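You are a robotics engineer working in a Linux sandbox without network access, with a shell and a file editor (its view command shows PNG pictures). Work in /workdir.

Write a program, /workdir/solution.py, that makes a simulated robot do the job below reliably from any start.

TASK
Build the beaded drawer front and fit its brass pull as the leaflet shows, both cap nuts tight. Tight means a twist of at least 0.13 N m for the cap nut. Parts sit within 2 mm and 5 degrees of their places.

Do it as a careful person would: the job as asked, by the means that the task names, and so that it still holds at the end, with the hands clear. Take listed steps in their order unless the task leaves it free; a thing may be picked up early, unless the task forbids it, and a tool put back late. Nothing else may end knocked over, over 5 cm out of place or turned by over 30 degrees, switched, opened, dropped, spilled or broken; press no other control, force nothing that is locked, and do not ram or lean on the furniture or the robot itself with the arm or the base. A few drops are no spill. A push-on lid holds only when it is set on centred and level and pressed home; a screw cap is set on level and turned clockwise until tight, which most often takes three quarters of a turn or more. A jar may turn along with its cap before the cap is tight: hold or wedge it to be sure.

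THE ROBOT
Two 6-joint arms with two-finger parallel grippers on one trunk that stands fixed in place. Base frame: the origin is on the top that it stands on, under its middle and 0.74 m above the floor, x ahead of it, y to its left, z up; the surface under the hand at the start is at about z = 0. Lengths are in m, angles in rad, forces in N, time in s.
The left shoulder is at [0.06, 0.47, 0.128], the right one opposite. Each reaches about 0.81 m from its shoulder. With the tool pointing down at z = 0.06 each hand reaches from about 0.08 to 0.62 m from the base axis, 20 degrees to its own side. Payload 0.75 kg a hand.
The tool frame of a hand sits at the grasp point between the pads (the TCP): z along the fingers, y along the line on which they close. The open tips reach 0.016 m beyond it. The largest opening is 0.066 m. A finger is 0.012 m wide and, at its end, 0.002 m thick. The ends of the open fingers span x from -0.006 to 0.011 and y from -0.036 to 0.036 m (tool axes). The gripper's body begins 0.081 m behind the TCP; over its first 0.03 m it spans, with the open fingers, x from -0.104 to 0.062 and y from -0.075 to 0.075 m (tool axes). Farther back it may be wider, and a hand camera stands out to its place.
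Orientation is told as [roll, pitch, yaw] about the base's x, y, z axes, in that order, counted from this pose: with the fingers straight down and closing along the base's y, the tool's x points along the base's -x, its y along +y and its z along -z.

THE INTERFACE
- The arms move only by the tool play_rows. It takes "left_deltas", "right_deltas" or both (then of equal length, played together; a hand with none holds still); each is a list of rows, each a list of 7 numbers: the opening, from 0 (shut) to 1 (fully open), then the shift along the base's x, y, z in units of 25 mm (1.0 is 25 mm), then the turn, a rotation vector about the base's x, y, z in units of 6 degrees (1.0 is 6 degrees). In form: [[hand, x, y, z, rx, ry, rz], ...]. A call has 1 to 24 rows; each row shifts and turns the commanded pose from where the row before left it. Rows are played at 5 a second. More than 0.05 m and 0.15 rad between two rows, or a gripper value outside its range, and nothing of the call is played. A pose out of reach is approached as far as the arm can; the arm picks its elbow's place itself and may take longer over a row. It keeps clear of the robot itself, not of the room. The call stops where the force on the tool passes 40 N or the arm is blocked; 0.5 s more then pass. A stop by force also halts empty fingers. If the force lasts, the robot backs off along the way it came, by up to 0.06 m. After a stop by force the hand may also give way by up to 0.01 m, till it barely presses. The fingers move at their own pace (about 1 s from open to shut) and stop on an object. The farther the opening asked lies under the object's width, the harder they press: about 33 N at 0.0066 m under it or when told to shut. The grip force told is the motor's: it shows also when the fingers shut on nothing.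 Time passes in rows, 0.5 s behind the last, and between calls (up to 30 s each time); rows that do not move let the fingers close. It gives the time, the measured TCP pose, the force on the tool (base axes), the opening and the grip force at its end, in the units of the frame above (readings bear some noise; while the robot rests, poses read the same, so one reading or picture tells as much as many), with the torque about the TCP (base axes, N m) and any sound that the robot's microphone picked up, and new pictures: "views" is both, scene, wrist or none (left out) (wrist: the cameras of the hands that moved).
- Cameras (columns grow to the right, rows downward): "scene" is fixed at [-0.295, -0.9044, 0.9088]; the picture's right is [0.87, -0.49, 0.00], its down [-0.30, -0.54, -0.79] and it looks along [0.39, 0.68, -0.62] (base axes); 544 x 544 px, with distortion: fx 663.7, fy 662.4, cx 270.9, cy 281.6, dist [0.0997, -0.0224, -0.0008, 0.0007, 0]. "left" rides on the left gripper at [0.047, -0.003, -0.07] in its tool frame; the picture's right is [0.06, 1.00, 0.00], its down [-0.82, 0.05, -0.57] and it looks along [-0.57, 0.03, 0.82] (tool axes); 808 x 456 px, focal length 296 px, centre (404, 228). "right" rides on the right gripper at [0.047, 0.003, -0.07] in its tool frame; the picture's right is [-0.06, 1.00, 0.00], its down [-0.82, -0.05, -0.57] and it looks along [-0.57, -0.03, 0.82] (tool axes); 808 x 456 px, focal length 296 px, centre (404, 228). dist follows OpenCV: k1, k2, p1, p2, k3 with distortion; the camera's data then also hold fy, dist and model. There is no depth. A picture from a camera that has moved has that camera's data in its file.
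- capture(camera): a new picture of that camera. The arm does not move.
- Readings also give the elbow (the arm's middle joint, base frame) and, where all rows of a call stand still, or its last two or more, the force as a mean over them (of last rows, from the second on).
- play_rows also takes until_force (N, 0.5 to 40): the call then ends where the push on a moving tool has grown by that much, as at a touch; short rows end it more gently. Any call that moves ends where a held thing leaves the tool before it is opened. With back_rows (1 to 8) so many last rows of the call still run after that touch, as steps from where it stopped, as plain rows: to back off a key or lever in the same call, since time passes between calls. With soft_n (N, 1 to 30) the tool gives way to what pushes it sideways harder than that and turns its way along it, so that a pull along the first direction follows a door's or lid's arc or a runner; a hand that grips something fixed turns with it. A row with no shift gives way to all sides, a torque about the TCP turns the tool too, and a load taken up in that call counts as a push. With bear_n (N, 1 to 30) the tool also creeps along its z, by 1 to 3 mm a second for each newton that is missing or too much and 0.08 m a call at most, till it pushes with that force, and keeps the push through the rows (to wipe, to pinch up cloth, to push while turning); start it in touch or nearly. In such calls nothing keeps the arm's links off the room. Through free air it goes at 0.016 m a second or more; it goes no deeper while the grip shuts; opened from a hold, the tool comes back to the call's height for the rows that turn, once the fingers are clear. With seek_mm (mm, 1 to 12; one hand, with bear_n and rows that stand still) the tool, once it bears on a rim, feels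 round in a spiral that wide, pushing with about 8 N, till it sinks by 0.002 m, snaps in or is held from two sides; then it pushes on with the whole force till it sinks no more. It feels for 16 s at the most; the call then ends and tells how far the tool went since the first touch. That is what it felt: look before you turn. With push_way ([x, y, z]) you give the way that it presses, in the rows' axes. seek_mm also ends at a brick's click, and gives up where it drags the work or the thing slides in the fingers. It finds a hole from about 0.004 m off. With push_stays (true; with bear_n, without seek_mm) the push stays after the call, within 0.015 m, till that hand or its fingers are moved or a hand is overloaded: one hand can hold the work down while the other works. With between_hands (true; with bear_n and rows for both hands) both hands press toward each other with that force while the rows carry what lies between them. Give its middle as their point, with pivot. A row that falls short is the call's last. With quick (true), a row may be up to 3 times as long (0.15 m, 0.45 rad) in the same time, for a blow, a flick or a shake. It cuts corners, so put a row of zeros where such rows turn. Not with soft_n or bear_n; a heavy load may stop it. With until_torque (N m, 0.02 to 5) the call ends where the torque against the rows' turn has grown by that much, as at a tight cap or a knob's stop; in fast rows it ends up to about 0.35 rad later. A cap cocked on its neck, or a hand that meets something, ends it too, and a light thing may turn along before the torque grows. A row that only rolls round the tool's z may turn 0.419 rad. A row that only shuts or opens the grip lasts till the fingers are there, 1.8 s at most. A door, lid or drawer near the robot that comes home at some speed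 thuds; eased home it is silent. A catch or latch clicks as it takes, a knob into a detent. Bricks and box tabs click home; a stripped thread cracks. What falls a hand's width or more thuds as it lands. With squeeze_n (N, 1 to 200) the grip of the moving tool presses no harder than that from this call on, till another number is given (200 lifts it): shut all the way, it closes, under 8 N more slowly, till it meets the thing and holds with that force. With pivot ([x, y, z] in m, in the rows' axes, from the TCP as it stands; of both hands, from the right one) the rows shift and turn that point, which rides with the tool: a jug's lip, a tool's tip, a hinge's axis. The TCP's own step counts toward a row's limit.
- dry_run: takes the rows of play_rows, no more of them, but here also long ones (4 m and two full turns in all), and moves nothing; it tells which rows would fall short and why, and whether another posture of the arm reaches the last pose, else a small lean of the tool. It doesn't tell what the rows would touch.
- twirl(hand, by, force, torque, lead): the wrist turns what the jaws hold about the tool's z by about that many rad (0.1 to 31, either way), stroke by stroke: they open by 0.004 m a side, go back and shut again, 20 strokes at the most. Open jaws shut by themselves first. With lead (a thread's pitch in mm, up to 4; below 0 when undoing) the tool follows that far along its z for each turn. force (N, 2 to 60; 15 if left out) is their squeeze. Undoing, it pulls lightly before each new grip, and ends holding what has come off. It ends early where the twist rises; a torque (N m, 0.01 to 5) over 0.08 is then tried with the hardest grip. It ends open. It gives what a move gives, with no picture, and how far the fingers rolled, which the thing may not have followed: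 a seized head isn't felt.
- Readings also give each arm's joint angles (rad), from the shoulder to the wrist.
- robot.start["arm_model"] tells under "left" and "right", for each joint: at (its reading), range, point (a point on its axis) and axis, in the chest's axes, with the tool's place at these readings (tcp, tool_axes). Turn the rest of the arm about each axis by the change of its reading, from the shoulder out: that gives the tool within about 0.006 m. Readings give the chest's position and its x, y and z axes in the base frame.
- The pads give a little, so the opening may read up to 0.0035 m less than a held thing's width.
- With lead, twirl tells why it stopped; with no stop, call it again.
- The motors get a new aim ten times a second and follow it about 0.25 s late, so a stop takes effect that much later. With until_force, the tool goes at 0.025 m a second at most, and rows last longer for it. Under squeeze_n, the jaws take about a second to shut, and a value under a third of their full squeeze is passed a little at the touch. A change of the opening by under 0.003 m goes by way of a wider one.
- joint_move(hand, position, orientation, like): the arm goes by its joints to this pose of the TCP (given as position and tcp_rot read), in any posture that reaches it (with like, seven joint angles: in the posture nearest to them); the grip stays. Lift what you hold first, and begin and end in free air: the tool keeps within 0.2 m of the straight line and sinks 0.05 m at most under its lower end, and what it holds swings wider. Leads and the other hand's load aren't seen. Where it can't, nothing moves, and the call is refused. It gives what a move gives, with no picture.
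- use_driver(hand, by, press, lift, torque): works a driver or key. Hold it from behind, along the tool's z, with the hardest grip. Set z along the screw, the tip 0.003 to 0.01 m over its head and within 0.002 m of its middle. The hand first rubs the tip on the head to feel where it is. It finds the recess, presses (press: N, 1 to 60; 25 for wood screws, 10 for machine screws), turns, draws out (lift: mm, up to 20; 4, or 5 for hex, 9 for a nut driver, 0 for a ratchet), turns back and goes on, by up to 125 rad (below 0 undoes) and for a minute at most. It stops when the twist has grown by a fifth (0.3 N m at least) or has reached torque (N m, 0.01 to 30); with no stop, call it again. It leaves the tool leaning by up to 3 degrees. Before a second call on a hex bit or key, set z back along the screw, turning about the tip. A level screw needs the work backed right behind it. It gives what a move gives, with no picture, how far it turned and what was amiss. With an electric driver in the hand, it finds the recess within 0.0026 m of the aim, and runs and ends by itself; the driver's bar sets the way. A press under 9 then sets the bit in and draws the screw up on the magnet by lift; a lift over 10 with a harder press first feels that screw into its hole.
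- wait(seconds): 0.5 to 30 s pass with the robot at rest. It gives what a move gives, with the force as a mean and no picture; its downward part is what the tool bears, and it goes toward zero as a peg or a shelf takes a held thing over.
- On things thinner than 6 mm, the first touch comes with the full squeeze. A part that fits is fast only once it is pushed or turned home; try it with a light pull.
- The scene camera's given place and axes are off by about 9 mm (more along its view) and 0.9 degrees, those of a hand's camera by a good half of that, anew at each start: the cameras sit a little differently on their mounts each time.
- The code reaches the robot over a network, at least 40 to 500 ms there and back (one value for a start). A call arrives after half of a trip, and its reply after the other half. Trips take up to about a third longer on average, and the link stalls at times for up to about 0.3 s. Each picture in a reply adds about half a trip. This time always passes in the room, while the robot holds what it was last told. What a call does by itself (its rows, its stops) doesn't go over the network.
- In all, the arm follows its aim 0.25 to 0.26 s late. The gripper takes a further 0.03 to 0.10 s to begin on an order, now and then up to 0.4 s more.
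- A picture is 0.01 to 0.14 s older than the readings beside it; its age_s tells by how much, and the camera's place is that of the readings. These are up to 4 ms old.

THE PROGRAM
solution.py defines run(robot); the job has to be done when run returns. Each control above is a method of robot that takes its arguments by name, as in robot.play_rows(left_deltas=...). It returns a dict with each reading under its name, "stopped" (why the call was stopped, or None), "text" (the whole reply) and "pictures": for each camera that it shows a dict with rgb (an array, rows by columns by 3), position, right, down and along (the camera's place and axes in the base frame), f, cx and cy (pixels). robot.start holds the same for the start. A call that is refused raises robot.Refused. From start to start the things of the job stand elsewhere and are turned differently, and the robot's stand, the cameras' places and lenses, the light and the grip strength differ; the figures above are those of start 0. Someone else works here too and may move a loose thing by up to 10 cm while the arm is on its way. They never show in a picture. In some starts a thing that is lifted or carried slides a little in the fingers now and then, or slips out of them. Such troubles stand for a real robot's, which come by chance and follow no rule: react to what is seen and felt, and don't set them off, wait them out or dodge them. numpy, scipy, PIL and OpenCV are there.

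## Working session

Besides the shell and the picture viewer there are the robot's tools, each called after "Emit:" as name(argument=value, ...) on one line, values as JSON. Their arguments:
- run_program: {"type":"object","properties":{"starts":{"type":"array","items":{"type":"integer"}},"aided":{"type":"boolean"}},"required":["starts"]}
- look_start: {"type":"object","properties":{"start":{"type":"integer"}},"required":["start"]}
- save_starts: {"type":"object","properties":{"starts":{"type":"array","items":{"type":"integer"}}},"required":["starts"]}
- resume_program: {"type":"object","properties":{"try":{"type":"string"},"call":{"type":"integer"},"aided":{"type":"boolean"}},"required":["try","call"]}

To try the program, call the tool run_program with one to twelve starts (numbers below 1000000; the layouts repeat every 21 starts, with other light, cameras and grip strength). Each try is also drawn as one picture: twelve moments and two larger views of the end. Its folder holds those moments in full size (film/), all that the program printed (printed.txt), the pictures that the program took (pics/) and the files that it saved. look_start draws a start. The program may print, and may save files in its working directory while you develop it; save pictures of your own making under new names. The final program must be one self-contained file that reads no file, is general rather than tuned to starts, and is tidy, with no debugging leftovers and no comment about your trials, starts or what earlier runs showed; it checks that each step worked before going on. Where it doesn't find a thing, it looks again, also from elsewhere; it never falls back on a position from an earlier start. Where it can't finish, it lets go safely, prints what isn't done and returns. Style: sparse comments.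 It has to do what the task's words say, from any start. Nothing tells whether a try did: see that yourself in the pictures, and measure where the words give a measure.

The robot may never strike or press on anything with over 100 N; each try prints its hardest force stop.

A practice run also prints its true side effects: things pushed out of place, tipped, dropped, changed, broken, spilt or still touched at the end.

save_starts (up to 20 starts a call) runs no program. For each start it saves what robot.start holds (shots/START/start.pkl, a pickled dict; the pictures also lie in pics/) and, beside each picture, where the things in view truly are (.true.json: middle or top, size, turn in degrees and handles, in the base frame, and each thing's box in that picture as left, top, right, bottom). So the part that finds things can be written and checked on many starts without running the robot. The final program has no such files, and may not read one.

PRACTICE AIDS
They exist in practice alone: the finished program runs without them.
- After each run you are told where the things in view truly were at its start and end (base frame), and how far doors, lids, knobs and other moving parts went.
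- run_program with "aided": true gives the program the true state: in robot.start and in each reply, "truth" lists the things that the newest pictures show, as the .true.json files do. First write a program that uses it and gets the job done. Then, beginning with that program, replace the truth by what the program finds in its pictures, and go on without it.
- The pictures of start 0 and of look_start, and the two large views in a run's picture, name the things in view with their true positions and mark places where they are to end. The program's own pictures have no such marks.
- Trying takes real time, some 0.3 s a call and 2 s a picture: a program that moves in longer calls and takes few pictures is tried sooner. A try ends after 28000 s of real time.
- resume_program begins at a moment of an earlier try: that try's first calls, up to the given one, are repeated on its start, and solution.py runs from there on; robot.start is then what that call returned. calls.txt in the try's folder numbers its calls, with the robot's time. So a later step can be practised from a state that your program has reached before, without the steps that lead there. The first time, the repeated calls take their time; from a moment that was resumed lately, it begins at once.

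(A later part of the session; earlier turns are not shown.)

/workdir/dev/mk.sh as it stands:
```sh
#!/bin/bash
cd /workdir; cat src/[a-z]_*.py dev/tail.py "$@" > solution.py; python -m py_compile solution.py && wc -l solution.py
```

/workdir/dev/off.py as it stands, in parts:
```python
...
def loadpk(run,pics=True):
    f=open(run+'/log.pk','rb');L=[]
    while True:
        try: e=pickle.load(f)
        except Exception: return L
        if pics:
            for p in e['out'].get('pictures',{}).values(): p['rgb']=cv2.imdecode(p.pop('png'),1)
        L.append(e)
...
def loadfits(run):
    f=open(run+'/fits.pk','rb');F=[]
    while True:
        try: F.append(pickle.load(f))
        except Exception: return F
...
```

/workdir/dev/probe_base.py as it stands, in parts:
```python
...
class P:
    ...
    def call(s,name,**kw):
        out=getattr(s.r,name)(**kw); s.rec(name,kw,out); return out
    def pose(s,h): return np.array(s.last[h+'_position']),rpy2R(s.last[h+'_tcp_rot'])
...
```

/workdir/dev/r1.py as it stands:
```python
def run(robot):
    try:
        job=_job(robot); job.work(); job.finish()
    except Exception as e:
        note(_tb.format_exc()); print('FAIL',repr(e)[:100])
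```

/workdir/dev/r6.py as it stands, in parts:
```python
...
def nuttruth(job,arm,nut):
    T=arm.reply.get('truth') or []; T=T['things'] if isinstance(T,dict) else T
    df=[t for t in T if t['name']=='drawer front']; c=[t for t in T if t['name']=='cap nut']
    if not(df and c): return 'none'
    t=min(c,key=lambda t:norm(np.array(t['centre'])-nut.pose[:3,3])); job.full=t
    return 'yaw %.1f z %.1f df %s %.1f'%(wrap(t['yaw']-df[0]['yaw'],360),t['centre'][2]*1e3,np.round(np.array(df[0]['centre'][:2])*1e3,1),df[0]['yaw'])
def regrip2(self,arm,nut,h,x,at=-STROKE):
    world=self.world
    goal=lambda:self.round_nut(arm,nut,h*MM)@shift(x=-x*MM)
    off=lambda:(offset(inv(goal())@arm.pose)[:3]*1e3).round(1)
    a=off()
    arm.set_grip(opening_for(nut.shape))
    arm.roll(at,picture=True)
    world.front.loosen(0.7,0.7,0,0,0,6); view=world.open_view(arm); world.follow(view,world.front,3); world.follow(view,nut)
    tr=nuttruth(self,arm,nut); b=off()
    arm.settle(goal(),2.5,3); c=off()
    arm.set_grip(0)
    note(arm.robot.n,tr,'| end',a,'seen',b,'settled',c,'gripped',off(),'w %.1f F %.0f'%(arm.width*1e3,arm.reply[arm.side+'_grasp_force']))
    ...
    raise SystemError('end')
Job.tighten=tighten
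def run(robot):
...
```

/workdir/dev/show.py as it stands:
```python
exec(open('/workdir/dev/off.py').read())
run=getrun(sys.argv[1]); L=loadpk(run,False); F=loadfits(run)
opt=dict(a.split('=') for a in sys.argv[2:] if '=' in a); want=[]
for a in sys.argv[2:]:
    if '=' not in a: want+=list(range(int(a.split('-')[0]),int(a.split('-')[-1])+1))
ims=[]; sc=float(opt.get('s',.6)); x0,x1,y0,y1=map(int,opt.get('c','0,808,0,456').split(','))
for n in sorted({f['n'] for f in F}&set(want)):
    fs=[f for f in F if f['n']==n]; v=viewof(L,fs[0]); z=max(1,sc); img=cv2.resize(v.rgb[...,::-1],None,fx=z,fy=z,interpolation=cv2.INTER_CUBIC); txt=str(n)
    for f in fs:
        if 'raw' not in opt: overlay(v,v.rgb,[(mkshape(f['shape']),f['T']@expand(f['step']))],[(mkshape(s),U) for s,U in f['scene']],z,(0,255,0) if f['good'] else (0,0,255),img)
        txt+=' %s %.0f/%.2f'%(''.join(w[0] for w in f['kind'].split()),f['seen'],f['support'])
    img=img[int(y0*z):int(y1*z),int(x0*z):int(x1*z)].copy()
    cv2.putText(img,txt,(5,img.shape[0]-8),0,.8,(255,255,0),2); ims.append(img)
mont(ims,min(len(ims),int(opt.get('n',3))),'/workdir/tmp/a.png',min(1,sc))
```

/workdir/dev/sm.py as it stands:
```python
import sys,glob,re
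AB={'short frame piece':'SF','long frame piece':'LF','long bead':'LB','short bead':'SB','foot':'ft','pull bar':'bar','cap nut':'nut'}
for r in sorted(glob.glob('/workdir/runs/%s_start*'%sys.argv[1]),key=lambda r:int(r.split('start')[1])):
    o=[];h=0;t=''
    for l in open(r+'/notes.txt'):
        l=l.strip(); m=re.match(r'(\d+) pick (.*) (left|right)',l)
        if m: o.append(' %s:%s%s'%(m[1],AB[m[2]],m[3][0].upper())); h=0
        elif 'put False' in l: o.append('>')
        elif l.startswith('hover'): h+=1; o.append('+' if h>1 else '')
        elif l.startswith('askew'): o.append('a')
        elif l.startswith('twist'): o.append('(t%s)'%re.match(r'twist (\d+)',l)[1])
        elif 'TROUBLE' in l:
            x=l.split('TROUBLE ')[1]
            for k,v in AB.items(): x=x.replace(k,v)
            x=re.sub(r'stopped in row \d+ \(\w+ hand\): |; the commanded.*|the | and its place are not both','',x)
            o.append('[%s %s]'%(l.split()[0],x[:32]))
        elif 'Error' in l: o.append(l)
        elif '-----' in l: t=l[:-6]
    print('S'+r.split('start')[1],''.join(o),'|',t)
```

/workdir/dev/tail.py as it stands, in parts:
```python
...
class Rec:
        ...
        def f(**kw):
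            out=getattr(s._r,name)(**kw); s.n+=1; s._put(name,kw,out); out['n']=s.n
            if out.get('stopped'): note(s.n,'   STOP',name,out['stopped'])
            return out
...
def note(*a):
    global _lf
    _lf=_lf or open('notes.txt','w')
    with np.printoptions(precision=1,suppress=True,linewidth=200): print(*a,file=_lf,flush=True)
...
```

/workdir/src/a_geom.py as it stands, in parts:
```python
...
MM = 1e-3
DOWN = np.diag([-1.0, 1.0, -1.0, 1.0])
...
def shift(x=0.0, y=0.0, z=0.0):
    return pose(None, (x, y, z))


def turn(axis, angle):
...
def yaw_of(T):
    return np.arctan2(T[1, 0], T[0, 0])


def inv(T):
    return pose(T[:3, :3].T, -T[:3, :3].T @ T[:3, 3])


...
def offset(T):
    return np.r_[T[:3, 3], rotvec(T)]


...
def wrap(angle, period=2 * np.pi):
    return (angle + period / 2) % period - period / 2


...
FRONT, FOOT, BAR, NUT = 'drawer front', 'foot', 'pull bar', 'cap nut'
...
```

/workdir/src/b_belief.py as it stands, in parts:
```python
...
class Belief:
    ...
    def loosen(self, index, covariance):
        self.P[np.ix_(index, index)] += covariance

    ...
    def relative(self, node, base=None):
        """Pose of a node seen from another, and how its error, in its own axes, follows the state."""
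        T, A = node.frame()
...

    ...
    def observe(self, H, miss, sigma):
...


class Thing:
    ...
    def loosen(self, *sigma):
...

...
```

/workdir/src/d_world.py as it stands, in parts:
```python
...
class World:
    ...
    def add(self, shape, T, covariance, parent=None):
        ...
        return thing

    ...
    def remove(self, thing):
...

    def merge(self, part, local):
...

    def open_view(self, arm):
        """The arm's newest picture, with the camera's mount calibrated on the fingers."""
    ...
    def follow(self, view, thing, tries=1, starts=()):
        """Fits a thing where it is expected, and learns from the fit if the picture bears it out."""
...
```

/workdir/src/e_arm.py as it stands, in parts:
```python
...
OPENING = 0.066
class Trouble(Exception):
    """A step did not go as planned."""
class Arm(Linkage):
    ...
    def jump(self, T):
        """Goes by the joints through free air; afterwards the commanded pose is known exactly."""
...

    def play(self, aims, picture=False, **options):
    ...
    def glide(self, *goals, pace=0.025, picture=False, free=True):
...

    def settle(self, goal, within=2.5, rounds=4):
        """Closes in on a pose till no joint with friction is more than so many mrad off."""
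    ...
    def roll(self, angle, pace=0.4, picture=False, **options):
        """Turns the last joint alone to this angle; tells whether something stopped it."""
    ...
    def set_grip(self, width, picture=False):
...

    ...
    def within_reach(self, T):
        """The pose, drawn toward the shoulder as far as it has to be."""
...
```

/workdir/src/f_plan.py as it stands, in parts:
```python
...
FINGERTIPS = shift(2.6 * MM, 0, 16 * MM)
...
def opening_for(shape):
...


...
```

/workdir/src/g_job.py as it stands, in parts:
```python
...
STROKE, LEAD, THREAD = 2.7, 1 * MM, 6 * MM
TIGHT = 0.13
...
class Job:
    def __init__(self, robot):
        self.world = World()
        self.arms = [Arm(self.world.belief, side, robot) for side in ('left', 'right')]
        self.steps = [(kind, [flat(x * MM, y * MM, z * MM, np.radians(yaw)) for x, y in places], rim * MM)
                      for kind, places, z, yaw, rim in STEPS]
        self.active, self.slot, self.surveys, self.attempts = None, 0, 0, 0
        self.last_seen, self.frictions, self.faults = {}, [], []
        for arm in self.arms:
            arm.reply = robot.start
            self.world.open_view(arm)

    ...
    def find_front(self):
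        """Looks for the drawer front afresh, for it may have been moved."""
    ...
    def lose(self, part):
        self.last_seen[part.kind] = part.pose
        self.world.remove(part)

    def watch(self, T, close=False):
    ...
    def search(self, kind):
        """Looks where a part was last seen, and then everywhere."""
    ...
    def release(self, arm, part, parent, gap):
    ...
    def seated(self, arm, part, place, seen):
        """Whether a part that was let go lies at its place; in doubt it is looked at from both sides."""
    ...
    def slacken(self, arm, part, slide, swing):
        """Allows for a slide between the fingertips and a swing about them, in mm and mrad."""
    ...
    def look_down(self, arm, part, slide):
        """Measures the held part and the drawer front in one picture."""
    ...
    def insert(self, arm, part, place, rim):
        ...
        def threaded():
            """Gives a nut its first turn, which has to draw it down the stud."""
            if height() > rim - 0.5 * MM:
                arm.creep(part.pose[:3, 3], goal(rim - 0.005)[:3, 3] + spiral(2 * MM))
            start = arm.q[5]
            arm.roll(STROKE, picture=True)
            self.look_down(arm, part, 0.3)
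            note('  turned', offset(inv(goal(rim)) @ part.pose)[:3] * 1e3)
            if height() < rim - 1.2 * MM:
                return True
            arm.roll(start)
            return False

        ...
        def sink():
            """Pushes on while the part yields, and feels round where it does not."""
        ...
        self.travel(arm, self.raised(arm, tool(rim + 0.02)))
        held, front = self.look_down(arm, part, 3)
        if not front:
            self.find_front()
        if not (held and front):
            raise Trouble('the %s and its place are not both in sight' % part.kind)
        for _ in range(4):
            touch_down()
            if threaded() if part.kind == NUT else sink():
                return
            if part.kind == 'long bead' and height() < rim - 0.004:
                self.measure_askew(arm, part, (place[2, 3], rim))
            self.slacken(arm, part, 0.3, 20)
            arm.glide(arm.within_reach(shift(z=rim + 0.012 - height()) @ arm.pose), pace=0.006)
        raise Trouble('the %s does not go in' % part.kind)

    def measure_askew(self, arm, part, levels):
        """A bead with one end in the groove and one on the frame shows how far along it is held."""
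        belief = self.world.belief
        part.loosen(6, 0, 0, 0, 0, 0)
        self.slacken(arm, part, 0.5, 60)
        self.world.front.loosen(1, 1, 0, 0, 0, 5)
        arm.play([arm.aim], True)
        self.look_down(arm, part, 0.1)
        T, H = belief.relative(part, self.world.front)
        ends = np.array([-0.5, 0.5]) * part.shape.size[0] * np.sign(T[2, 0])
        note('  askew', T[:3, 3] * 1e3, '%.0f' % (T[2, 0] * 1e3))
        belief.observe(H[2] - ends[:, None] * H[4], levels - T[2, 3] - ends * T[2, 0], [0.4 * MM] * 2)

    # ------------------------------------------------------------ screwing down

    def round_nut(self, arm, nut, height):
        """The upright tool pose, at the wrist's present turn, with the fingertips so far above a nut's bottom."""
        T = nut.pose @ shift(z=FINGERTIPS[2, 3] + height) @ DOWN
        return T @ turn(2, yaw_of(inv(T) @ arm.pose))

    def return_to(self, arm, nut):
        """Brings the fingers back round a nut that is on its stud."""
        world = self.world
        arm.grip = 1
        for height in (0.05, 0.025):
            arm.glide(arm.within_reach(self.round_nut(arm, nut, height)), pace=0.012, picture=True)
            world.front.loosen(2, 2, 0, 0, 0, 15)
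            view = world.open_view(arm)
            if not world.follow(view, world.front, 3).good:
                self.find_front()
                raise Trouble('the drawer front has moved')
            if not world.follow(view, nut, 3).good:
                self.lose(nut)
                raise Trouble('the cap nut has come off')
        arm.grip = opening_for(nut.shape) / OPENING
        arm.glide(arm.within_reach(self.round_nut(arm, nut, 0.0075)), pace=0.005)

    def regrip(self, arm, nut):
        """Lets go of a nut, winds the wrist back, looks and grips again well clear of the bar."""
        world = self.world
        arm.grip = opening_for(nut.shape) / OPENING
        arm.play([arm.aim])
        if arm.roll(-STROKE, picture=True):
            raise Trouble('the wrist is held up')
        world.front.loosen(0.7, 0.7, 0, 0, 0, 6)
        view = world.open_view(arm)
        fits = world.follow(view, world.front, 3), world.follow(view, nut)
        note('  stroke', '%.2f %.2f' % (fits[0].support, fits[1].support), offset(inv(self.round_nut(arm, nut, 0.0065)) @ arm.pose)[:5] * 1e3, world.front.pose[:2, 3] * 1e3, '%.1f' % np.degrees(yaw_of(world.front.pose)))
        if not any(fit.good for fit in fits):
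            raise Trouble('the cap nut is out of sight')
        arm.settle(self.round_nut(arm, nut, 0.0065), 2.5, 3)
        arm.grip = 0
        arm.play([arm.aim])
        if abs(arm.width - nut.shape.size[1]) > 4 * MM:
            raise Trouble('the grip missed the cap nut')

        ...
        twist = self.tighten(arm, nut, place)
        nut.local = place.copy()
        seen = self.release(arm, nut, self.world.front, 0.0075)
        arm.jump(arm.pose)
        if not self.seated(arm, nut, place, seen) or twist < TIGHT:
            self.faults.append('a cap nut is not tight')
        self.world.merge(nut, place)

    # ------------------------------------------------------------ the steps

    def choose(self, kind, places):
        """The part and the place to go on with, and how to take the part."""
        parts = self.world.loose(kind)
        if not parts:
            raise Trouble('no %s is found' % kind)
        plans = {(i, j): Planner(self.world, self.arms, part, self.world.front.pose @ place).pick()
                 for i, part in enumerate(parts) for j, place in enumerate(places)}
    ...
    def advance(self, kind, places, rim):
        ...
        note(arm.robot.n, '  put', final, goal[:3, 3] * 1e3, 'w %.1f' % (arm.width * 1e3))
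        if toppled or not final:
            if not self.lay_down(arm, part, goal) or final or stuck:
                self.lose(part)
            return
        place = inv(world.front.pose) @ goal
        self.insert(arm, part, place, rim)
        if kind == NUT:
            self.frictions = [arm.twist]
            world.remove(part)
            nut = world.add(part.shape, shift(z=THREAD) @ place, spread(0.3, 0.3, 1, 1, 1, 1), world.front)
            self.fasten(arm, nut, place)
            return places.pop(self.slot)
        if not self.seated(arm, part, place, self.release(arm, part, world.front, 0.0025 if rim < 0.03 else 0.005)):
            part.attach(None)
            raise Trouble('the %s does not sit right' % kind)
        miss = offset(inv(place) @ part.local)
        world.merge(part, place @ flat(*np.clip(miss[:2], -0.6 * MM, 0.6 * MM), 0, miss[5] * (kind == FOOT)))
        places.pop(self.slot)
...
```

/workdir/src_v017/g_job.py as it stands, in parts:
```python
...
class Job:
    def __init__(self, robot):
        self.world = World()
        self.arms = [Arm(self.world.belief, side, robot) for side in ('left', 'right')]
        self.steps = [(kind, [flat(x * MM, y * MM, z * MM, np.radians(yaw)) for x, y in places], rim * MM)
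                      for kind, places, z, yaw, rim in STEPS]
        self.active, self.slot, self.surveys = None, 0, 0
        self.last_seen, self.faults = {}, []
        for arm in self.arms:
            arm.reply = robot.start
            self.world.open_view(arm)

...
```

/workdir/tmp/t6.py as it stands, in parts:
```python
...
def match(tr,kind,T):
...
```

```bash
cd /workdir; sed 's/  */ /g; s/\[ /[/g' runs/021_start111/notes.txt | grep -v STOP | cut -c1-260; grep STOP runs/021_start111/notes.txt | grep -v "torque grew" | cut -c1-120
```

```text
resume /workdir/runs/020_start111/ck/263_657.10.pk 647.8
263 t 648 cpu 1 -----
263 pick cap nut right cost 0.3 [247.4 -399.3 4.9] tilt 0 x -3 
 grasp [0.1 0. -0.2 0.9 0.7 -0.3]
273 put True [343.1 -101.1 54.1] w 20.0
 look 0.97 0.69 [0.3 -0. 0.3 -4.7 12.2 -0.2]
 hover [0.5 -1.2 -0. -3.8 1.7 1.9] sd [0.3 0.2 0.3 9.1 6.7 10. ]
 first [-0.7 -0.6 -0.9 3.1 2.7 1.8]
 turned [-0.9 -0.2 -2.1]
287 yaw 106.0 z 66.0 df [338. -52.] -87.0 | end [1.9 0.9 1.4] seen [1.6 0.5 3.4] settled [-1. 1. 2.2] gripped [-0.7 0.2 1.7] w 20.0 F 21
294 yaw 157.0 z 66.0 df [337. -54.] -87.0 | end [-2.7 -1.3 1.2] seen [1.4 1.4 1.2] settled [0. 0.6 -0.3] gripped [-0.1 0.3 -0.4] w 20.2 F 21
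299 yaw -150.0 z 65.0 df [335. -55.] -88.0 | end [-3.3 -2.7 -0.9] seen [0.3 2.3 -1.4] settled [-0.3 0.3 0. ] gripped [-0.8 -0.1 0.1] w 20.2 F 20
304 yaw -94.0 z 64.0 df [333. -56.] -89.0 | end [-3.6 -2.6 -0.8] seen [0.6 1.7 -0.4] settled [-0.4 0.2 -0.2] gripped [0.2 0. -0.2] w 19.8 F 21
311 yaw -40.0 z 63.0 df [332. -58.] -90.0 | end [-3. -1.9 -1.3] seen [1.2 1.6 -1. ] settled [0.2 -0.7 0.4] gripped [0.8 0.2 0.2] w 19.8 F 21
316 yaw 13.0 z 62.0 df [330. -59.] -90.0 | end [-2. -1.7 -0.6] seen [2.4 0.3 -0.8] settled [-0. -0.5 -1.1] gripped [0.5 0.3 -1.2] w 19.9 F 21
321 yaw 66.0 z 61.0 df [329. -61.] -90.0 | end [-3. -1.7 -1.7] seen [1.5 1.7 -2. ] settled [-0.1 -0.2 -0.8] gripped [0.1 0.2 -0.7] w 20.0 F 22
{'name': 'cap nut', 'centre': [0.329, -0.109, 0.061], 'size': [0.021, 0.021, 0.014], 'yaw': -24.0, 'tilt': 0, 'foot_top_z': [0.054, 0.069]}
327 yaw -9.0 z 61.0 df [333. -51.] -90.0 | end [7.5 -1. -2.5] seen [7.1 2.6 -2.7] settled [0.4 -0.3 0.8] gripped [1.5 -3.3 0.7] w 18.3 F 21
 h 5 pace 0.1 T 0.1 stop True rolled 0.30 twist 0.02 -> -0.25
334 yaw -9.0 z 61.0 df [330. -52.] -91.0 | end [4. -1.3 0.4] seen [3.4 -1.9 1. ] settled [1.1 0.2 1. ] gripped [2.2 -1.6 1. ] w 17.6 F 21
 h 5 pace 0.1 T 0.13 stop True rolled 0.33 twist -0.03 -> -0.27
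341 yaw -12.0 z 61.0 df [329. -52.] -91.0 | end [4.1 0.6 0.7] seen [3.8 0.9 1. ] settled [0.6 -0.9 0.4] gripped [1.6 -1.5 0.3] w 17.7 F 21
 h 5 pace 0.1 T 0.16 stop True rolled 0.56 twist 0.02 -> -0.14
348 yaw -12.0 z 61.0 df [332. -46.] -91.0 | end [3.1 -0.1 0.2] seen [3.1 0.3 0.2] settled [1.1 -0.4 0.3] gripped [4.9 -3.7 0.4] w 0.0 F 16
 h 5 pace 0.1 T 0.2 stop False rolled 1.19 twist -0.02 -> 0.15
354 yaw -11.0 z 61.0 df [331. -45.] -92.0 | end [5.1 -0.3 0.4] seen [4.5 1.7 0.3] settled [0.1 0.5 -0.3] gripped [2.5 -1.9 -0.5] w 0.4 F 17
 h 5 pace 0.1 T 0.25 stop False rolled 1.19 twist -0.05 -> 0.12
359 yaw -11.0 z 61.0 df [329. -41.] -92.0 | end [3.8 1.3 -0.8] seen [2.6 0.5 -1.3] settled [0.5 0.6 -1.4] gripped [0.2 -0.1 -1.5] w 0.0 F 16
 h 5 pace 0.4 T 0.16 stop False rolled 1.19 twist -0.02 -> 0.11
365 yaw -11.0 z 61.0 df [328. -39.] -92.0 | end [3. 3. -2.2] seen [0.5 -1. -2.9] settled [-1.4 -0.7 -1.7] gripped [-1.7 -1.5 -1.8] w 0.0 F 17
 h 5 pace 0.4 T 0.2 stop False rolled 1.18 twist -0.09 -> 0.16
371 yaw -11.0 z 61.0 df [328. -38.] -92.0 | end [1.5 3. -2.1] seen [-0. -1.6 -2.5] settled [0.8 -1.2 -1.7] gripped [0.6 -1.4 -1.6] w 0.0 F 17
 h 5 pace 0.4 T 0.25 stop False rolled 1.19 twist -0.01 -> 0.11
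378 yaw -11.0 z 61.0 df [328. -38.] -92.0 | end [2. 1.4 -3.8] seen [1.9 -1.4 -3.9] settled [0.4 0.5 1.2] gripped [0.2 0.5 1.1] w 0.1 F 17
 h 3 pace 0.1 T 0.2 stop False rolled 1.19 twist -0.04 -> 0.12
385 yaw -11.0 z 61.0 df [327. -37.] -92.0 | end [3.6 2.7 0.8] seen [2. 0.7 0.3] settled [-0.2 -0.3 0.2] gripped [-0.3 -0.3 0.2] w 0.0 F 16
 h 3 pace 0.1 T 0.25 stop False rolled 1.19 twist 0.00 -> 0.09
392 yaw -11.0 z 61.0 df [327. -37.] -92.0 | end [2.8 2.8 1.7] seen [1.9 -0.5 1.4] settled [-0.8 1. 1.3] gripped [-1.3 0.1 1.2] w 0.0 F 17
 11 15 12 9 13 12 18 12 14 14 14 17 12 10 13 15 12 13 13 15 14 13 13 16 15 12 12 14 16 17
 24 29 26 25 24 24 26 28 24 23 24 28 27 28 29 31 29 29 27 30 24 26 28 26 29 29 32 30 30 31
 0 0 0 0 0 0 0 0 0 0 0 0 0 0 0 0 0 0 0 0 0 0 0 0 0 0 0 0 0 0
 free 13 12 14 17 13 15 12 16 10 19 12 11 16 13
 free 30 25 24 27 25 30 27 26 25 27 23 28 23 29
444 yaw -11.0 z 61.0 df [327. -37.] -92.0 | end [3. 4.2 0.4] seen [2.6 4.4 0.1] settled [0.1 -0.5 -0.4] gripped [0.2 -0.3 -0.6] w 0.0 F 16
 undo T 0.04 stop False rolled -0.79
448 yaw -11.0 z 61.0 df [327. -37.] -92.0 | end [1.1 -3.1 -0.6] seen [0.3 -1.8 -0.6] settled [0.3 -1.8 -0.6] gripped [0.2 -1.9 -0.8] w 0.0 F 16
 undo T 0.08 stop False rolled -0.79
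455 yaw -11.0 z 61.0 df [327. -37.] -92.0 | end [2. -5.2 -0.9] seen [-0.4 -3.3 -0.9] settled [-0.4 0.2 0.4] gripped [-0.4 3.4 0.3] w 0.2 F 16
 undo T 0.12 stop False rolled -0.79
462 yaw -11.0 z 61.0 df [328. -37.] -92.0 | end [-1.6 -2.4 0.2] seen [-1.4 1.5 0.1] settled [-0.3 0.9 -0.3] gripped [-0.5 4.4 -0.6] w 0.0 F 16
 undo T 0.16 stop False rolled -0.79
468 yaw -11.0 z 61.0 df [328. -37.] -92.0 | end [-2.4 -3.2 -0.6] seen [-1.6 0.5 -0.9] settled [-0.5 -0.4 1.2] gripped [0.6 1.1 1.1] w 0.0 F 17
 undo T 0.2 stop False rolled -0.79
474 yaw -11.0 z 61.0 df [328. -37.] -92.0 | end [-1.1 -3. 1.2] seen [-0.9 0.5 1. ] settled [0.3 -0.5 1.2] gripped [-0.1 2.5 1.2] w 0.0 F 17
^^^^^^^^^^^^^^
 File "solution.py", line 1921, in advance
 self.fasten(arm, nut, place)
 ~~~~~~~~~~~^^^^^^^^^^^^^^^^^
 File "solution.py", line 1855, in fasten
 twist = self.tighten(arm, nut, place)
 File "solution.py", line 2084, in tighten
 raise SystemError('end')
SystemError: end

322    STOP play_rows stopped in row 9 (right hand): the held thing left the tool; the commanded pose is now the measure
342    STOP play_rows stopped in row 8 (right hand): the held thing left the tool; the commanded pose is now the measure
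```

```bash
cd /workdir; export OMP_NUM_THREADS=1; python - <<'EOF'
exec(open('/workdir/dev/off.py').read())
for run in sorted(glob.glob('runs/*/log.pk')):
    L=loadpk(run[:-7],False); f=[]
    for e in L:
        for s in('left','right'):
            o=e['out']
            if s+'_grasp_force' in o and 0.005<o[s+'_grip_width']<0.045 and o[s+'_grasp_force']>8: f.append((s[0],round(o[s+'_grip_width']*1e3/5)*5,o[s+'_grasp_force']))
    d={}
    for s,w,x in f: d.setdefault((s,w),[]).append(x)
    if len(f)>20 and run[5:8] in('007','017','019','021','016'): print(run[5:-7],{k:round(float(np.median(v))) for k,v in sorted(d.items()) if len(v)>3})
F=loadfits('runs/021_start111'); print([(f['n'],f['kind'][:3],round(f['seen']),round(f['support'],2)) for f in F if 315<f['n']<350])
EOF
python dev/show.py 111 318 324 331 338 s=1.4 n=2 c=204,604,120,456
```

```text
016_start8 {('r', 20): 33}
017_start3 {('l', 40): 33}
019_start14 {('r', 10): 25, ('r', 15): 25, ('r', 20): 25}
021_start111 {('r', 20): 21}
[(319, 'dra', 128, np.float64(0.7)), (319, 'cap', 52, np.float64(0.92)), (324, 'dra', 122, np.float64(0.53)), (324, 'cap', 119, np.float64(0.39)), (330, 'dra', 121, np.float64(0.47)), (330, 'cap', 62, np.float64(0.3)), (337, 'dra', 124, np.float64(0.49)), (337, 'cap', 62, np.float64(0.3)), (344, 'dra', 116, np.float64(0.45)), (344, 'cap', 62, np.float64(0.29))]
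```

```bash
cd /workdir; export OMP_NUM_THREADS=1; python dev/show.py 111 314 319 324 330 s=1.5 n=2 c=204,604,120,456
```

```text
(no output)
```

View /workdir/tmp/a.png

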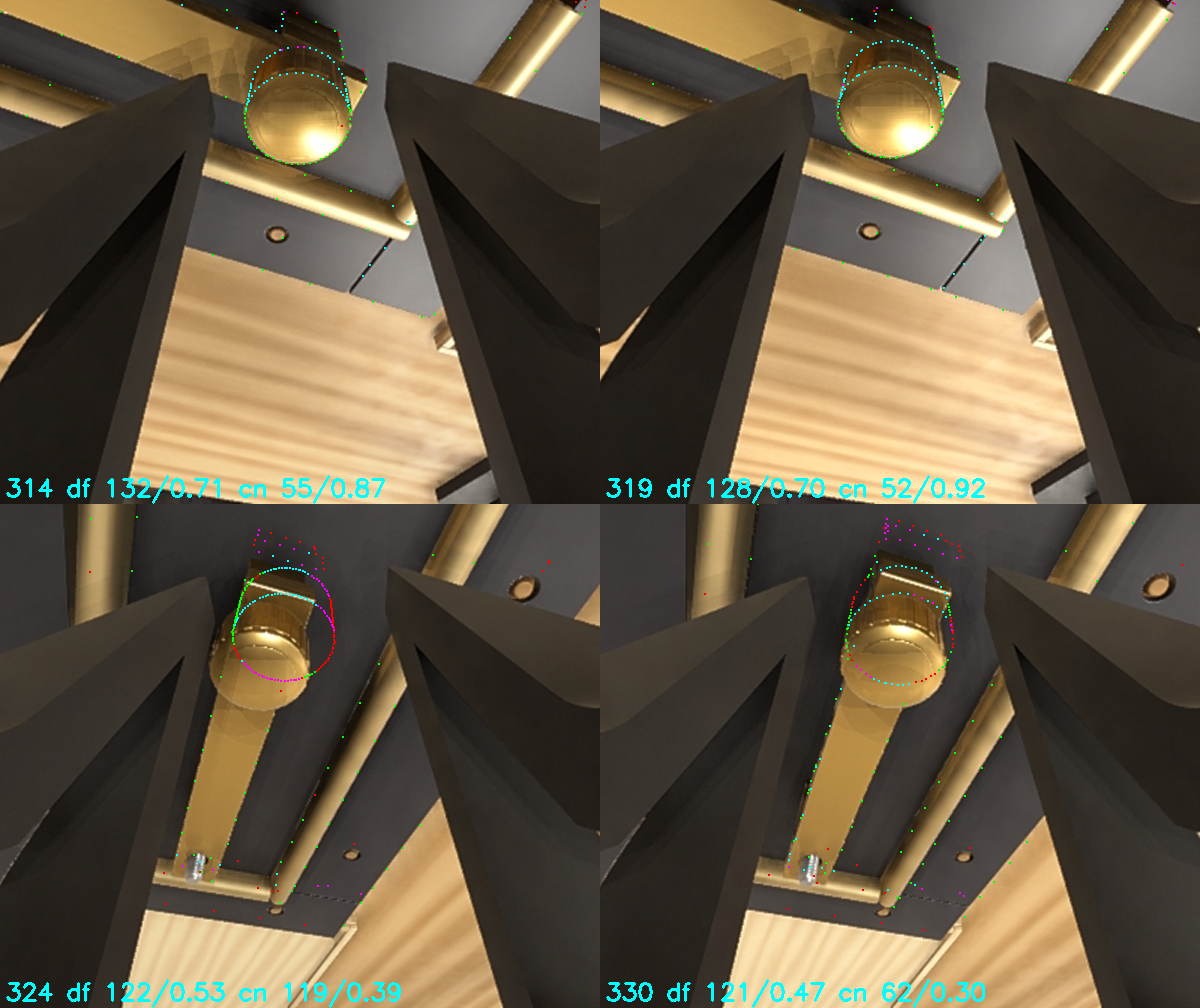

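```bash
cd /workdir; python - <<'EOF'
s=open('dev/r6.py').read()
a=s.index('def regrip2'); b=s.index('Job.tighten=')
s=s[:a]+'''def regrip2(self,arm,nut,h,x,at=-STROKE,wide=0):
    world=self.world
    goal=lambda h=h:self.round_nut(arm,nut,h*MM)@shift(x=-x*MM)
    off=lambda:(offset(inv(goal())@arm.pose)[:3]*1e3).round(1)
    arm.set_grip(opening_for(nut.shape))
    if getattr(self,'deep',0): arm.glide(goal(6),pace=.004); self.deep=0
    arm.roll(at,picture=True)
    view=world.open_view(arm)
    for d in (1,6):
        world.front.loosen(d,d,0,0,0,6*d); ok=world.follow(view,world.front,3*d).good
        ok=world.follow(view,nut,3).good and ok
        if ok: break
    else: raise SystemError('lost')
    tr=nuttruth(self,arm,nut); b=off()
    if h<2: arm.settle(goal(5),2.5,3); arm.glide(goal(),pace=.003); self.deep=1
    arm.settle(goal(),2.5,3); c=off()
    arm.set_grip(0)
    note(arm.robot.n,tr,'seen',b,'gripped',off(),'w %.1f'%(arm.width*1e3),'re'*(d>1))
    if abs(arm.width-.02)>.003: raise SystemError('missed')
def tighten(self,arm,nut,place):
    for k in range(14):
        regrip2(self,arm,nut,5.5,.8 if k<6 else 2)
        start,stopped=arm.q[5],arm.roll(STROKE if k<6 else -.4,.4 if k<6 else .1,until_torque=0.04)
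        note('   stop',bool(stopped),'rolled %.2f'%(arm.q[5]-start),'twist %.2f'%arm.twist)
        nut.local[2,3]=max(place[2,3],nut.local[2,3]-LEAD*(arm.q[5]-start)/(2*np.pi))
        if stopped and k>=6: break
    across=wrap(arm.q[5]+yaw_of(inv(arm.pose)@self.world.front.pose),np.pi)
    note('across',across)
    for h,pace,T in ((5,.04,.08),(5,.04,.11),(5,.04,.14),(5,.04,.17),(5,.04,.2),(5,.18,.14),(5,.18,.2),(3,.04,.17),(-3,.04,.14),(-3,.04,.2)):
        regrip2(self,arm,nut,h,2.3,across-.12); q=arm.q[5]
        s=arm.roll(arm.aim[5]+(.35 if h>2 else .24),pace,until_torque=T)
        note('   h',h,'pace',pace,'T',T,'stop',str(s)[30:60],'rolled %.2f'%(arm.q[5]-q),'twist %.2f'%(arm.twist),'w %.1f'%(arm.width*1e3))
    for h in (5,-3):
        regrip2(self,arm,nut,h,2.3,across-.12); X=[]
        for k in range(10):
            arm.roll(arm.aim[5]+.02,.05); X.append((arm.twist*100,(arm.aim[5]-arm.q[5])*1e3,arm.width*1e4))
        for k in range(4):
            arm.call('wait',seconds=1.5); X.append((arm.twist*100,(arm.aim[5]-arm.q[5])*1e3,arm.width*1e4))
        for r in np.array(X).T: note('   ',*r.round().astype(int))
    arm.set_grip(opening_for(nut.shape)); arm.roll(across-.12); X=[]
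    for k in range(10):
        arm.roll(arm.aim[5]+.02,.05); X.append((arm.twist*100,(arm.aim[5]-arm.q[5])*1e3))
    for r in np.array(X).T: note('  free',*r.round().astype(int))
    for T in (.04,.08,.12,.16):
        regrip2(self,arm,nut,5,2.3,across); q=arm.q[5]
        s=arm.roll(arm.aim[5]-.3,.02,until_torque=T)
        note('   undo T',T,'stop',bool(s),'rolled %.2f'%(arm.q[5]-q))
    regrip2(self,arm,nut,5,2.3,across)
    raise SystemError('end')
'''+s[b:]
open('dev/r6.py','w').write(s)
EOF
dev/mk.sh dev/r6.py
```

```text
2102 solution.py
```

Emit:
resume_program(try="020_start111", call=263, aided=true)

```text
start 111: the program ran to its end; ended at 1039 s after 208 calls; force stops 0; side effects: pull nut is still touched; picture: runs/022_start111/film.png
truly, at the start (base frame, m): drawer front middle [0.337, -0.052, 0.031], turned -86.0 degrees; short frame piece middle [0.139, 0.237, 0.007], turned 77.0 degrees; long frame piece middle [0.395, 0.245, 0.013], turned -90.0 degrees; long bead middle [0.449, -0.365, 0.017], turned -89.0 degrees; short bead middle [0.367, -0.307, 0.017], turned -89.0 degrees; pull foot middle [0.168, -0.096, 0.01], turned 77.0 degrees; short frame piece middle [0.325, 0.245, 0.013], turned -90.0 degrees; long frame piece middle [0.465, 0.245, 0.013], turned -90.0 degrees; long bead middle [0.409, -0.366, 0.017], turned -89.0 degrees; short bead middle [0.37, -0.427, 0.017], turned -89.0 degrees; pull foot middle [0.175, 0.022, 0.01], turned -155.0 degrees; pull bar middle [0.311, -0.368, 0.017], turned -89.0 degrees; cap nut middle [0.243, -0.398, 0.013], turned -89.0 degrees; cap nut middle [0.245, -0.458, 0.013], turned -89.0 degrees; bead board middle [0.341, -0.368, 0.007], turned -89.0 degrees; blue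 pyjama top middle [0.324, -0.6, 0.029]
truly, at the end (base frame, m): drawer front middle [0.329, -0.062, 0.031], turned -90.0 degrees; short frame piece middle [0.329, -0.192, 0.019], turned 180.0 degrees; long frame piece middle [0.4, -0.062, 0.028], turned 91.0 degrees; long bead middle [0.283, -0.062, 0.023], turned -90.0 degrees; short bead middle [0.327, -0.168, 0.023], turned 180.0 degrees; pull foot middle [0.329, -0.11, 0.036], turned -1.0 degrees; short frame piece middle [0.329, 0.068, 0.019], turned 180.0 degrees; long frame piece middle [0.259, -0.061, 0.019], turned -90.0 degrees; long bead middle [0.375, -0.06, 0.03], turned 91.0 degrees; short bead middle [0.328, 0.044, 0.023], turned 0.0 degrees; pull foot middle [0.329, -0.014, 0.036], turned 180.0 degrees; pull bar middle [0.329, -0.062, 0.05], turned -91.0 degrees; cap nut middle [0.329, -0.11, 0.061], turned 158.0 degrees; cap nut middle [0.245, -0.458, 0.013], turned -89.0 degrees; fingertip towel middle [0.28, 0.51, 0.023]; bead board middle [0.341, -0.368, 0.007], turned -89.0 degrees
```

```bash
cd /workdir; sed 's/  */ /g; s/\[ /[/g' runs/022_start111/notes.txt | grep -v "STOP\|^ File\|\^\^" | cut -c1-200 | tail -n +9; grep STOP runs/022_start111/notes.txt | grep -v "torque grew" | cut -c1-120
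```

```text
 turned [-1. -0.6 -2.2]
289 yaw 104.0 z 67.0 df [339. -51.] -87.0 seen [2.1 0.8 1.4] gripped [0.1 -0.1 -0.6] w 20.2 
 stop False rolled 5.39 twist 0.13
295 yaw 155.0 z 66.0 df [338. -52.] -87.0 seen [0.6 1.1 0.3] gripped [0.1 0.1 -1. ] w 19.9 
 stop False rolled 5.37 twist 0.08
301 yaw -152.0 z 65.0 df [337. -53.] -88.0 seen [1.9 0.7 -2.1] gripped [-0.5 0.3 0.7] w 20.2 
 stop False rolled 5.37 twist 0.09
308 yaw -97.0 z 64.0 df [336. -54.] -88.0 seen [1.4 1.7 -0.3] gripped [0.2 0.1 0.6] w 20.0 
 stop False rolled 5.38 twist 0.12
315 yaw -42.0 z 63.0 df [334. -55.] -89.0 seen [0.9 1.1 0.6] gripped [0.7 -0.1 -0.9] w 19.9 
 stop False rolled 5.38 twist 0.14
322 yaw 11.0 z 62.0 df [333. -57.] -89.0 seen [0.3 0.3 -1.1] gripped [1.4 0.1 -0.6] w 19.9 
 stop False rolled 5.38 twist 0.12
328 yaw 63.0 z 62.0 df [333. -57.] -89.0 seen [3.4 -0.4 -1.4] gripped [-0.4 0.3 -1.5] w 20.1 
 stop False rolled 2.28 twist 0.13
333 yaw -68.0 z 61.0 df [331. -60.] -89.0 seen [4. -1.5 -1.9] gripped [-0.1 0.1 -1.2] w 19.9 
 stop True rolled 2.25 twist -0.15
across -0.6559423327680918
338 yaw -108.0 z 61.0 df [330. -61.] -90.0 seen [5.5 0.7 -3. ] gripped [0.1 0.4 1.3] w 19.6 
 h 5 pace 0.04 T 0.08 stop the torque grew by the amount rolled 0.10 twist -0.15 w 19.8
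345 yaw -108.0 z 61.0 df [330. -61.] -90.0 seen [-0.7 -0.2 1.4] gripped [0.8 0.3 0.9] w 19.8 
 h 5 pace 0.04 T 0.11 stop rolled 0.33 twist 0.27 w 20.3
349 yaw -109.0 z 61.0 df [330. -61.] -90.0 seen [0.1 -1.2 0.6] gripped [0.7 -0.4 0.7] w 19.9 
 h 5 pace 0.04 T 0.14 stop rolled 0.33 twist 0.27 w 20.0
353 yaw -109.0 z 61.0 df [330. -61.] -90.0 seen [-0. -0.9 0.2] gripped [0.5 -0.4 0.1] w 19.9 
 h 5 pace 0.04 T 0.17 stop rolled 0.33 twist 0.34 w 20.0
360 yaw -110.0 z 61.0 df [330. -61.] -90.0 seen [-0.5 -1.5 -0.1] gripped [1. -0.1 1.2] w 19.6 
 h 5 pace 0.04 T 0.2 stop rolled 0.33 twist 0.26 w 20.0
365 yaw -111.0 z 61.0 df [330. -61.] -90.0 seen [1.7 -0.3 1. ] gripped [0.1 0.6 0.7] w 19.6 
 h 5 pace 0.18 T 0.14 stop rolled 0.33 twist 0.33 w 20.1
369 yaw -111.0 z 61.0 df [330. -61.] -90.0 seen [0.9 -1. 0.3] gripped [-0.3 -0.8 0.3] w 19.9 
 h 5 pace 0.18 T 0.2 stop rolled 0.33 twist 0.32 w 20.0
373 yaw -111.0 z 61.0 df [330. -61.] -90.0 seen [0.3 -1.9 -2. ] gripped [0.3 -0.7 -1.8] w 20.1 
 h 3 pace 0.04 T 0.17 stop rolled 0.35 twist 0.24 w 20.2
380 yaw -112.0 z 61.0 df [330. -61.] -90.0 seen [0.6 -1.1 -8.4] gripped [0.7 0.5 0.4] w 19.1 
 h -3 pace 0.04 T 0.14 stop the torque grew by the amount rolled 0.21 twist -0.06 w 18.7
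390 yaw -114.0 z 61.0 df [330. -61.] -90.0 seen [1.9 -1.7 -7.9] gripped [-1.4 -0.3 -1.1] w 19.3 
 h -3 pace 0.04 T 0.2 stop rolled 0.22 twist 0.42 w 19.0
398 yaw -115.0 z 61.0 df [330. -61.] -90.0 seen [0.4 -1.5 -0.4] gripped [-0.8 0.1 0.2] w 19.9 
 15 20 14 19 22 25 25 27 27 28 19 18 17 17
 24 20 19 21 22 22 24 27 26 25 21 21 21 21
 200 201 201 200 200 200 200 200 200 200 200 200 200 200
419 yaw -116.0 z 61.0 df [330. -61.] -90.0 seen [-0.9 -0.6 -7.7] gripped [1. 0.4 1.9] w 19.4 
 14 15 12 10 9 4 10 13 20 23 21 20 20 18
 23 18 17 19 14 17 18 17 25 22 21 21 21 18
 194 196 195 192 191 191 188 187 187 187 190 190 190 190
 free 13 17 12 14 14 14 14 15 14 14
 free 22 19 17 20 17 17 19 18 17 18
450 yaw -116.0 z 61.0 df [329. -62.] -90.0 seen [-1.9 -2.1 -3. ] gripped [1.3 -0.1 1.5] w 19.9 
 undo T 0.04 stop True rolled -0.13
456 yaw -115.0 z 61.0 df [329. -62.] -90.0 seen [1. 0.2 1.6] gripped [-0.7 -0.3 0.2] w 19.9 
 undo T 0.08 stop True rolled -0.06
460 yaw -115.0 z 61.0 df [329. -62.] -90.0 seen [0.1 0.8 0.1] gripped [0. -0.1 0.2] w 19.8 
 undo T 0.12 stop False rolled -0.27
466 yaw -114.0 z 61.0 df [329. -62.] -90.0 seen [-0.8 0.7 0.2] gripped [0.4 0.4 -0.1] w 19.8 
 undo T 0.16 stop False rolled -0.28
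471 yaw -112.0 z 61.0 df [329. -62.] -90.0 seen [1.3 1.4 0.2] gripped [-0.1 0.5 -0.9] w 19.6 
 self.fasten(arm, nut, place)
 twist = self.tighten(arm, nut, place)
 raise SystemError('end')
SystemError: end
```

```bash
cd /workdir; python - <<'EOF'
j='src/g_job.py'
s=open(j).read()
def sub(a,b):
    global s
    assert s.count(a)==1,a; s=s.replace(a,b)
a=s.index('    def round_nut'); b=s.index('    # ------------------------------------------------------------ the steps')
s=s[:a]+'''    def round_nut(self, arm, nut, height):
        """The upright tool pose, at the wrist's present turn, with the fingertips so far above a nut's bottom.

        To be run down a nut is held near the wrist's axis, to be twisted hard near the fingertips' middle.
        """
        T = nut.pose @ shift(z=FINGERTIPS[2, 3] + height) @ DOWN
        return T @ turn(2, yaw_of(inv(T) @ arm.pose)) @ shift(x=-2.2 * MM if self.free_run < 1 else -0.8 * MM)

    def sight_nut(self, arm, nut):
        """Finds a nut on its stud in the newest picture; the drawer front may have been dragged along."""
        world, view = self.world, self.world.open_view(arm)
        for doubt in (1, 6):
            world.front.loosen(doubt, doubt, 0, 0, 0, 6 * doubt)
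            fits = world.follow(view, world.front, 3 * doubt), world.follow(view, nut, 3)
            note('  sight', doubt, '%.2f %.2f' % (fits[0].support, fits[1].support), offset(inv(self.round_nut(arm, nut, 0.0055)) @ arm.pose)[:3] * 1e3, world.front.pose[:2, 3] * 1e3, '%.1f' % np.degrees(yaw_of(world.front.pose)))
            if fits[1].good:
                break
        return fits[0].good, fits[1].good

    def return_to(self, arm, nut):
        """Brings the fingers back round a nut that is on its stud."""
        arm.grip = 1
        for height in (0.05, 0.025):
            arm.glide(arm.within_reach(self.round_nut(arm, nut, height)), pace=0.012, picture=True)
            front, seen = self.sight_nut(arm, nut)
            if not front:
                self.find_front()
                raise Trouble('the drawer front has moved')
            if not seen:
                self.lose(nut)
                raise Trouble('the cap nut has come off')
        arm.grip = opening_for(nut.shape) / OPENING
        arm.glide(arm.within_reach(self.round_nut(arm, nut, 0.0075)), pace=0.005)

    def regrip(self, arm, nut):
        """Lets go of a nut, winds the wrist back, looks and grips again well clear of the bar."""
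        arm.set_grip(opening_for(nut.shape))
        if arm.roll(-STROKE, picture=True):
            raise Trouble('the wrist is held up')
        if not self.sight_nut(arm, nut)[1]:
            raise Trouble('the cap nut is out of sight')
        arm.settle(self.round_nut(arm, nut, 0.0055), 2.5, 3)
        arm.set_grip(0)
        if abs(arm.width - nut.shape.size[1]) > 4 * MM:
            raise Trouble('the grip missed the cap nut')

    def stroke(self, arm, nut):
        """Turns a nut till the wrist's end or its seat, and gives the twist beyond the wrist's friction.

        Near the seat it goes step by step, as fingers that slip far squeeze the nut out.
        """
        twist = 0
        while arm.aim[5] < STROKE - 0.1 and twist < 0.5 * TIGHT:
            step = min(max(self.free_run, 0.34), STROKE - arm.aim[5])
            if arm.roll(arm.aim[5] + step, 0.4 if step > 1 else 0.18):
                raise Trouble('the cap nut has slipped from the fingers')
            twist = arm.twist - np.median(self.frictions)
            if twist < 0.5 * TIGHT:
                self.frictions.append(arm.twist)
            if self.free_run > 0:
                nut.local[2, 3] -= LEAD * step / (2 * np.pi)
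            self.free_run -= step
        note('  stroke left %.1f twist %.2f w %.1f' % (self.free_run, twist, arm.width * 1e3), 'free %.2f' % np.median(self.frictions))
        return twist

    def fasten(self, arm, nut, place):
        """Runs a nut down, and twists it till three strokes in a row show it tight."""
        twists, best = [], 0
        while len(twists) < 24 and best < TIGHT * (1.2 if sum(t > 0.5 * TIGHT for t in twists) < 7 else 1):
            self.regrip(arm, nut)
            twists.append(self.stroke(arm, nut))
            if len(twists) >= 3 and min(twists[-3:]) > 0.5 * TIGHT:
                best = max(best, np.mean(twists[-3:]))
        note('  twist', len(twists), '%.2f' % best, 'F %.0f' % arm.reply[arm.side + '_grasp_force'])
        nut.local = place.copy()
        seen = self.release(arm, nut, self.world.front, 0.0075)
        arm.jump(arm.pose)
        if not self.seated(arm, nut, place, seen) or best < TIGHT:
            self.faults.append('a cap nut is not tight')
        self.world.merge(nut, place)

'''+s[b:]
sub('''            arm.roll(STROKE, picture=True)
            self.look_down(arm, part, 0.3)
''','''            arm.roll(STROKE, picture=True)
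            self.frictions, self.free_run = [arm.twist], 2 * np.pi * THREAD / LEAD - (STROKE - start) - 1.5
            self.look_down(arm, part, 0.3)
''')
sub('''            self.frictions = [arm.twist]
            world.remove(part)
            nut = world.add(part.shape, shift(z=THREAD) @ place,''','''            world.remove(part)
            nut = world.add(part.shape, shift(z=THREAD - 0.7 * LEAD) @ place,''')
sub("        self.last_seen, self.frictions, self.faults = {}, [], []\n","        self.last_seen, self.faults = {}, []\n        self.frictions, self.free_run = [], 0\n")
sub('''            if threaded() if part.kind == NUT else sink():
                return
            if part.kind == 'long bead' and height() < rim - 0.004:
                self.measure_askew(arm, part, (place[2, 3], rim))
''','''            home = threaded() if part.kind == NUT else sink()
            if part.kind == 'long bead' and height() < rim - 0.004 and self.askew(arm, part, (place[2, 3], rim)):
                home = False
            if home:
                return
''')
a=s.index('    def measure_askew'); b=s.index('    # ------------------------------------------------------------ screwing')
s=s[:a]+'''    def askew(self, arm, part, levels):
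        """Whether a bead has one end in the groove and one on the frame, which shows how far along it is held."""
        belief = self.world.belief
        part.loosen(6, 0, 0, 0, 0, 0)
        self.slacken(arm, part, 1.5, 60)
        self.world.front.loosen(1, 1, 0, 0, 0, 5)
        arm.play([arm.aim], True)
        self.look_down(arm, part, 0.1)
        T, H = belief.relative(part, self.world.front)
        ends = np.array([-0.5, 0.5]) * part.shape.size[0] * np.sign(T[2, 0])
        note('  askew' if abs(T[2, 0]) > 0.035 else '  level', T[:3, 3] * 1e3, '%.0f' % (T[2, 0] * 1e3))
        if abs(T[2, 0]) < 0.035:
            return False
        belief.observe(H[2] - ends[:, None] * H[4], levels - T[2, 3] - ends * T[2, 0], [0.4 * MM] * 2)
        return True

'''+s[b:]
open(j,'w').write(s)
t=open('dev/sm.py').read()
t=t.replace("""o.append('(t%s)'%re.match(r'twist (\\d+)',l)[1])""","o.append('(%s)'%l[6:])")
t=t.replace("        elif l.startswith('askew')","        elif l.startswith('examine'): o.append('{e%s}'%re.search(r' (\\d \\d\\.\\d\\d)',l)[1])\n        elif l.startswith('round'): o.append('{%s}'%l)\n        elif l.startswith('surveyed'): o.append('{survey}')\n        elif l.startswith('askew')")
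open('dev/sm.py','w').write(t)
EOF
grep -n "def roll" -A12 src/e_arm.py | head -3; dev/mk.sh dev/r1.py
```

```text
103:    def roll(self, angle, pace=0.4, picture=False, **options):
104-        """Turns the last joint alone to this angle; tells whether something stopped it."""
105-        change = angle - self.aim[5]
2057 solution.py
```

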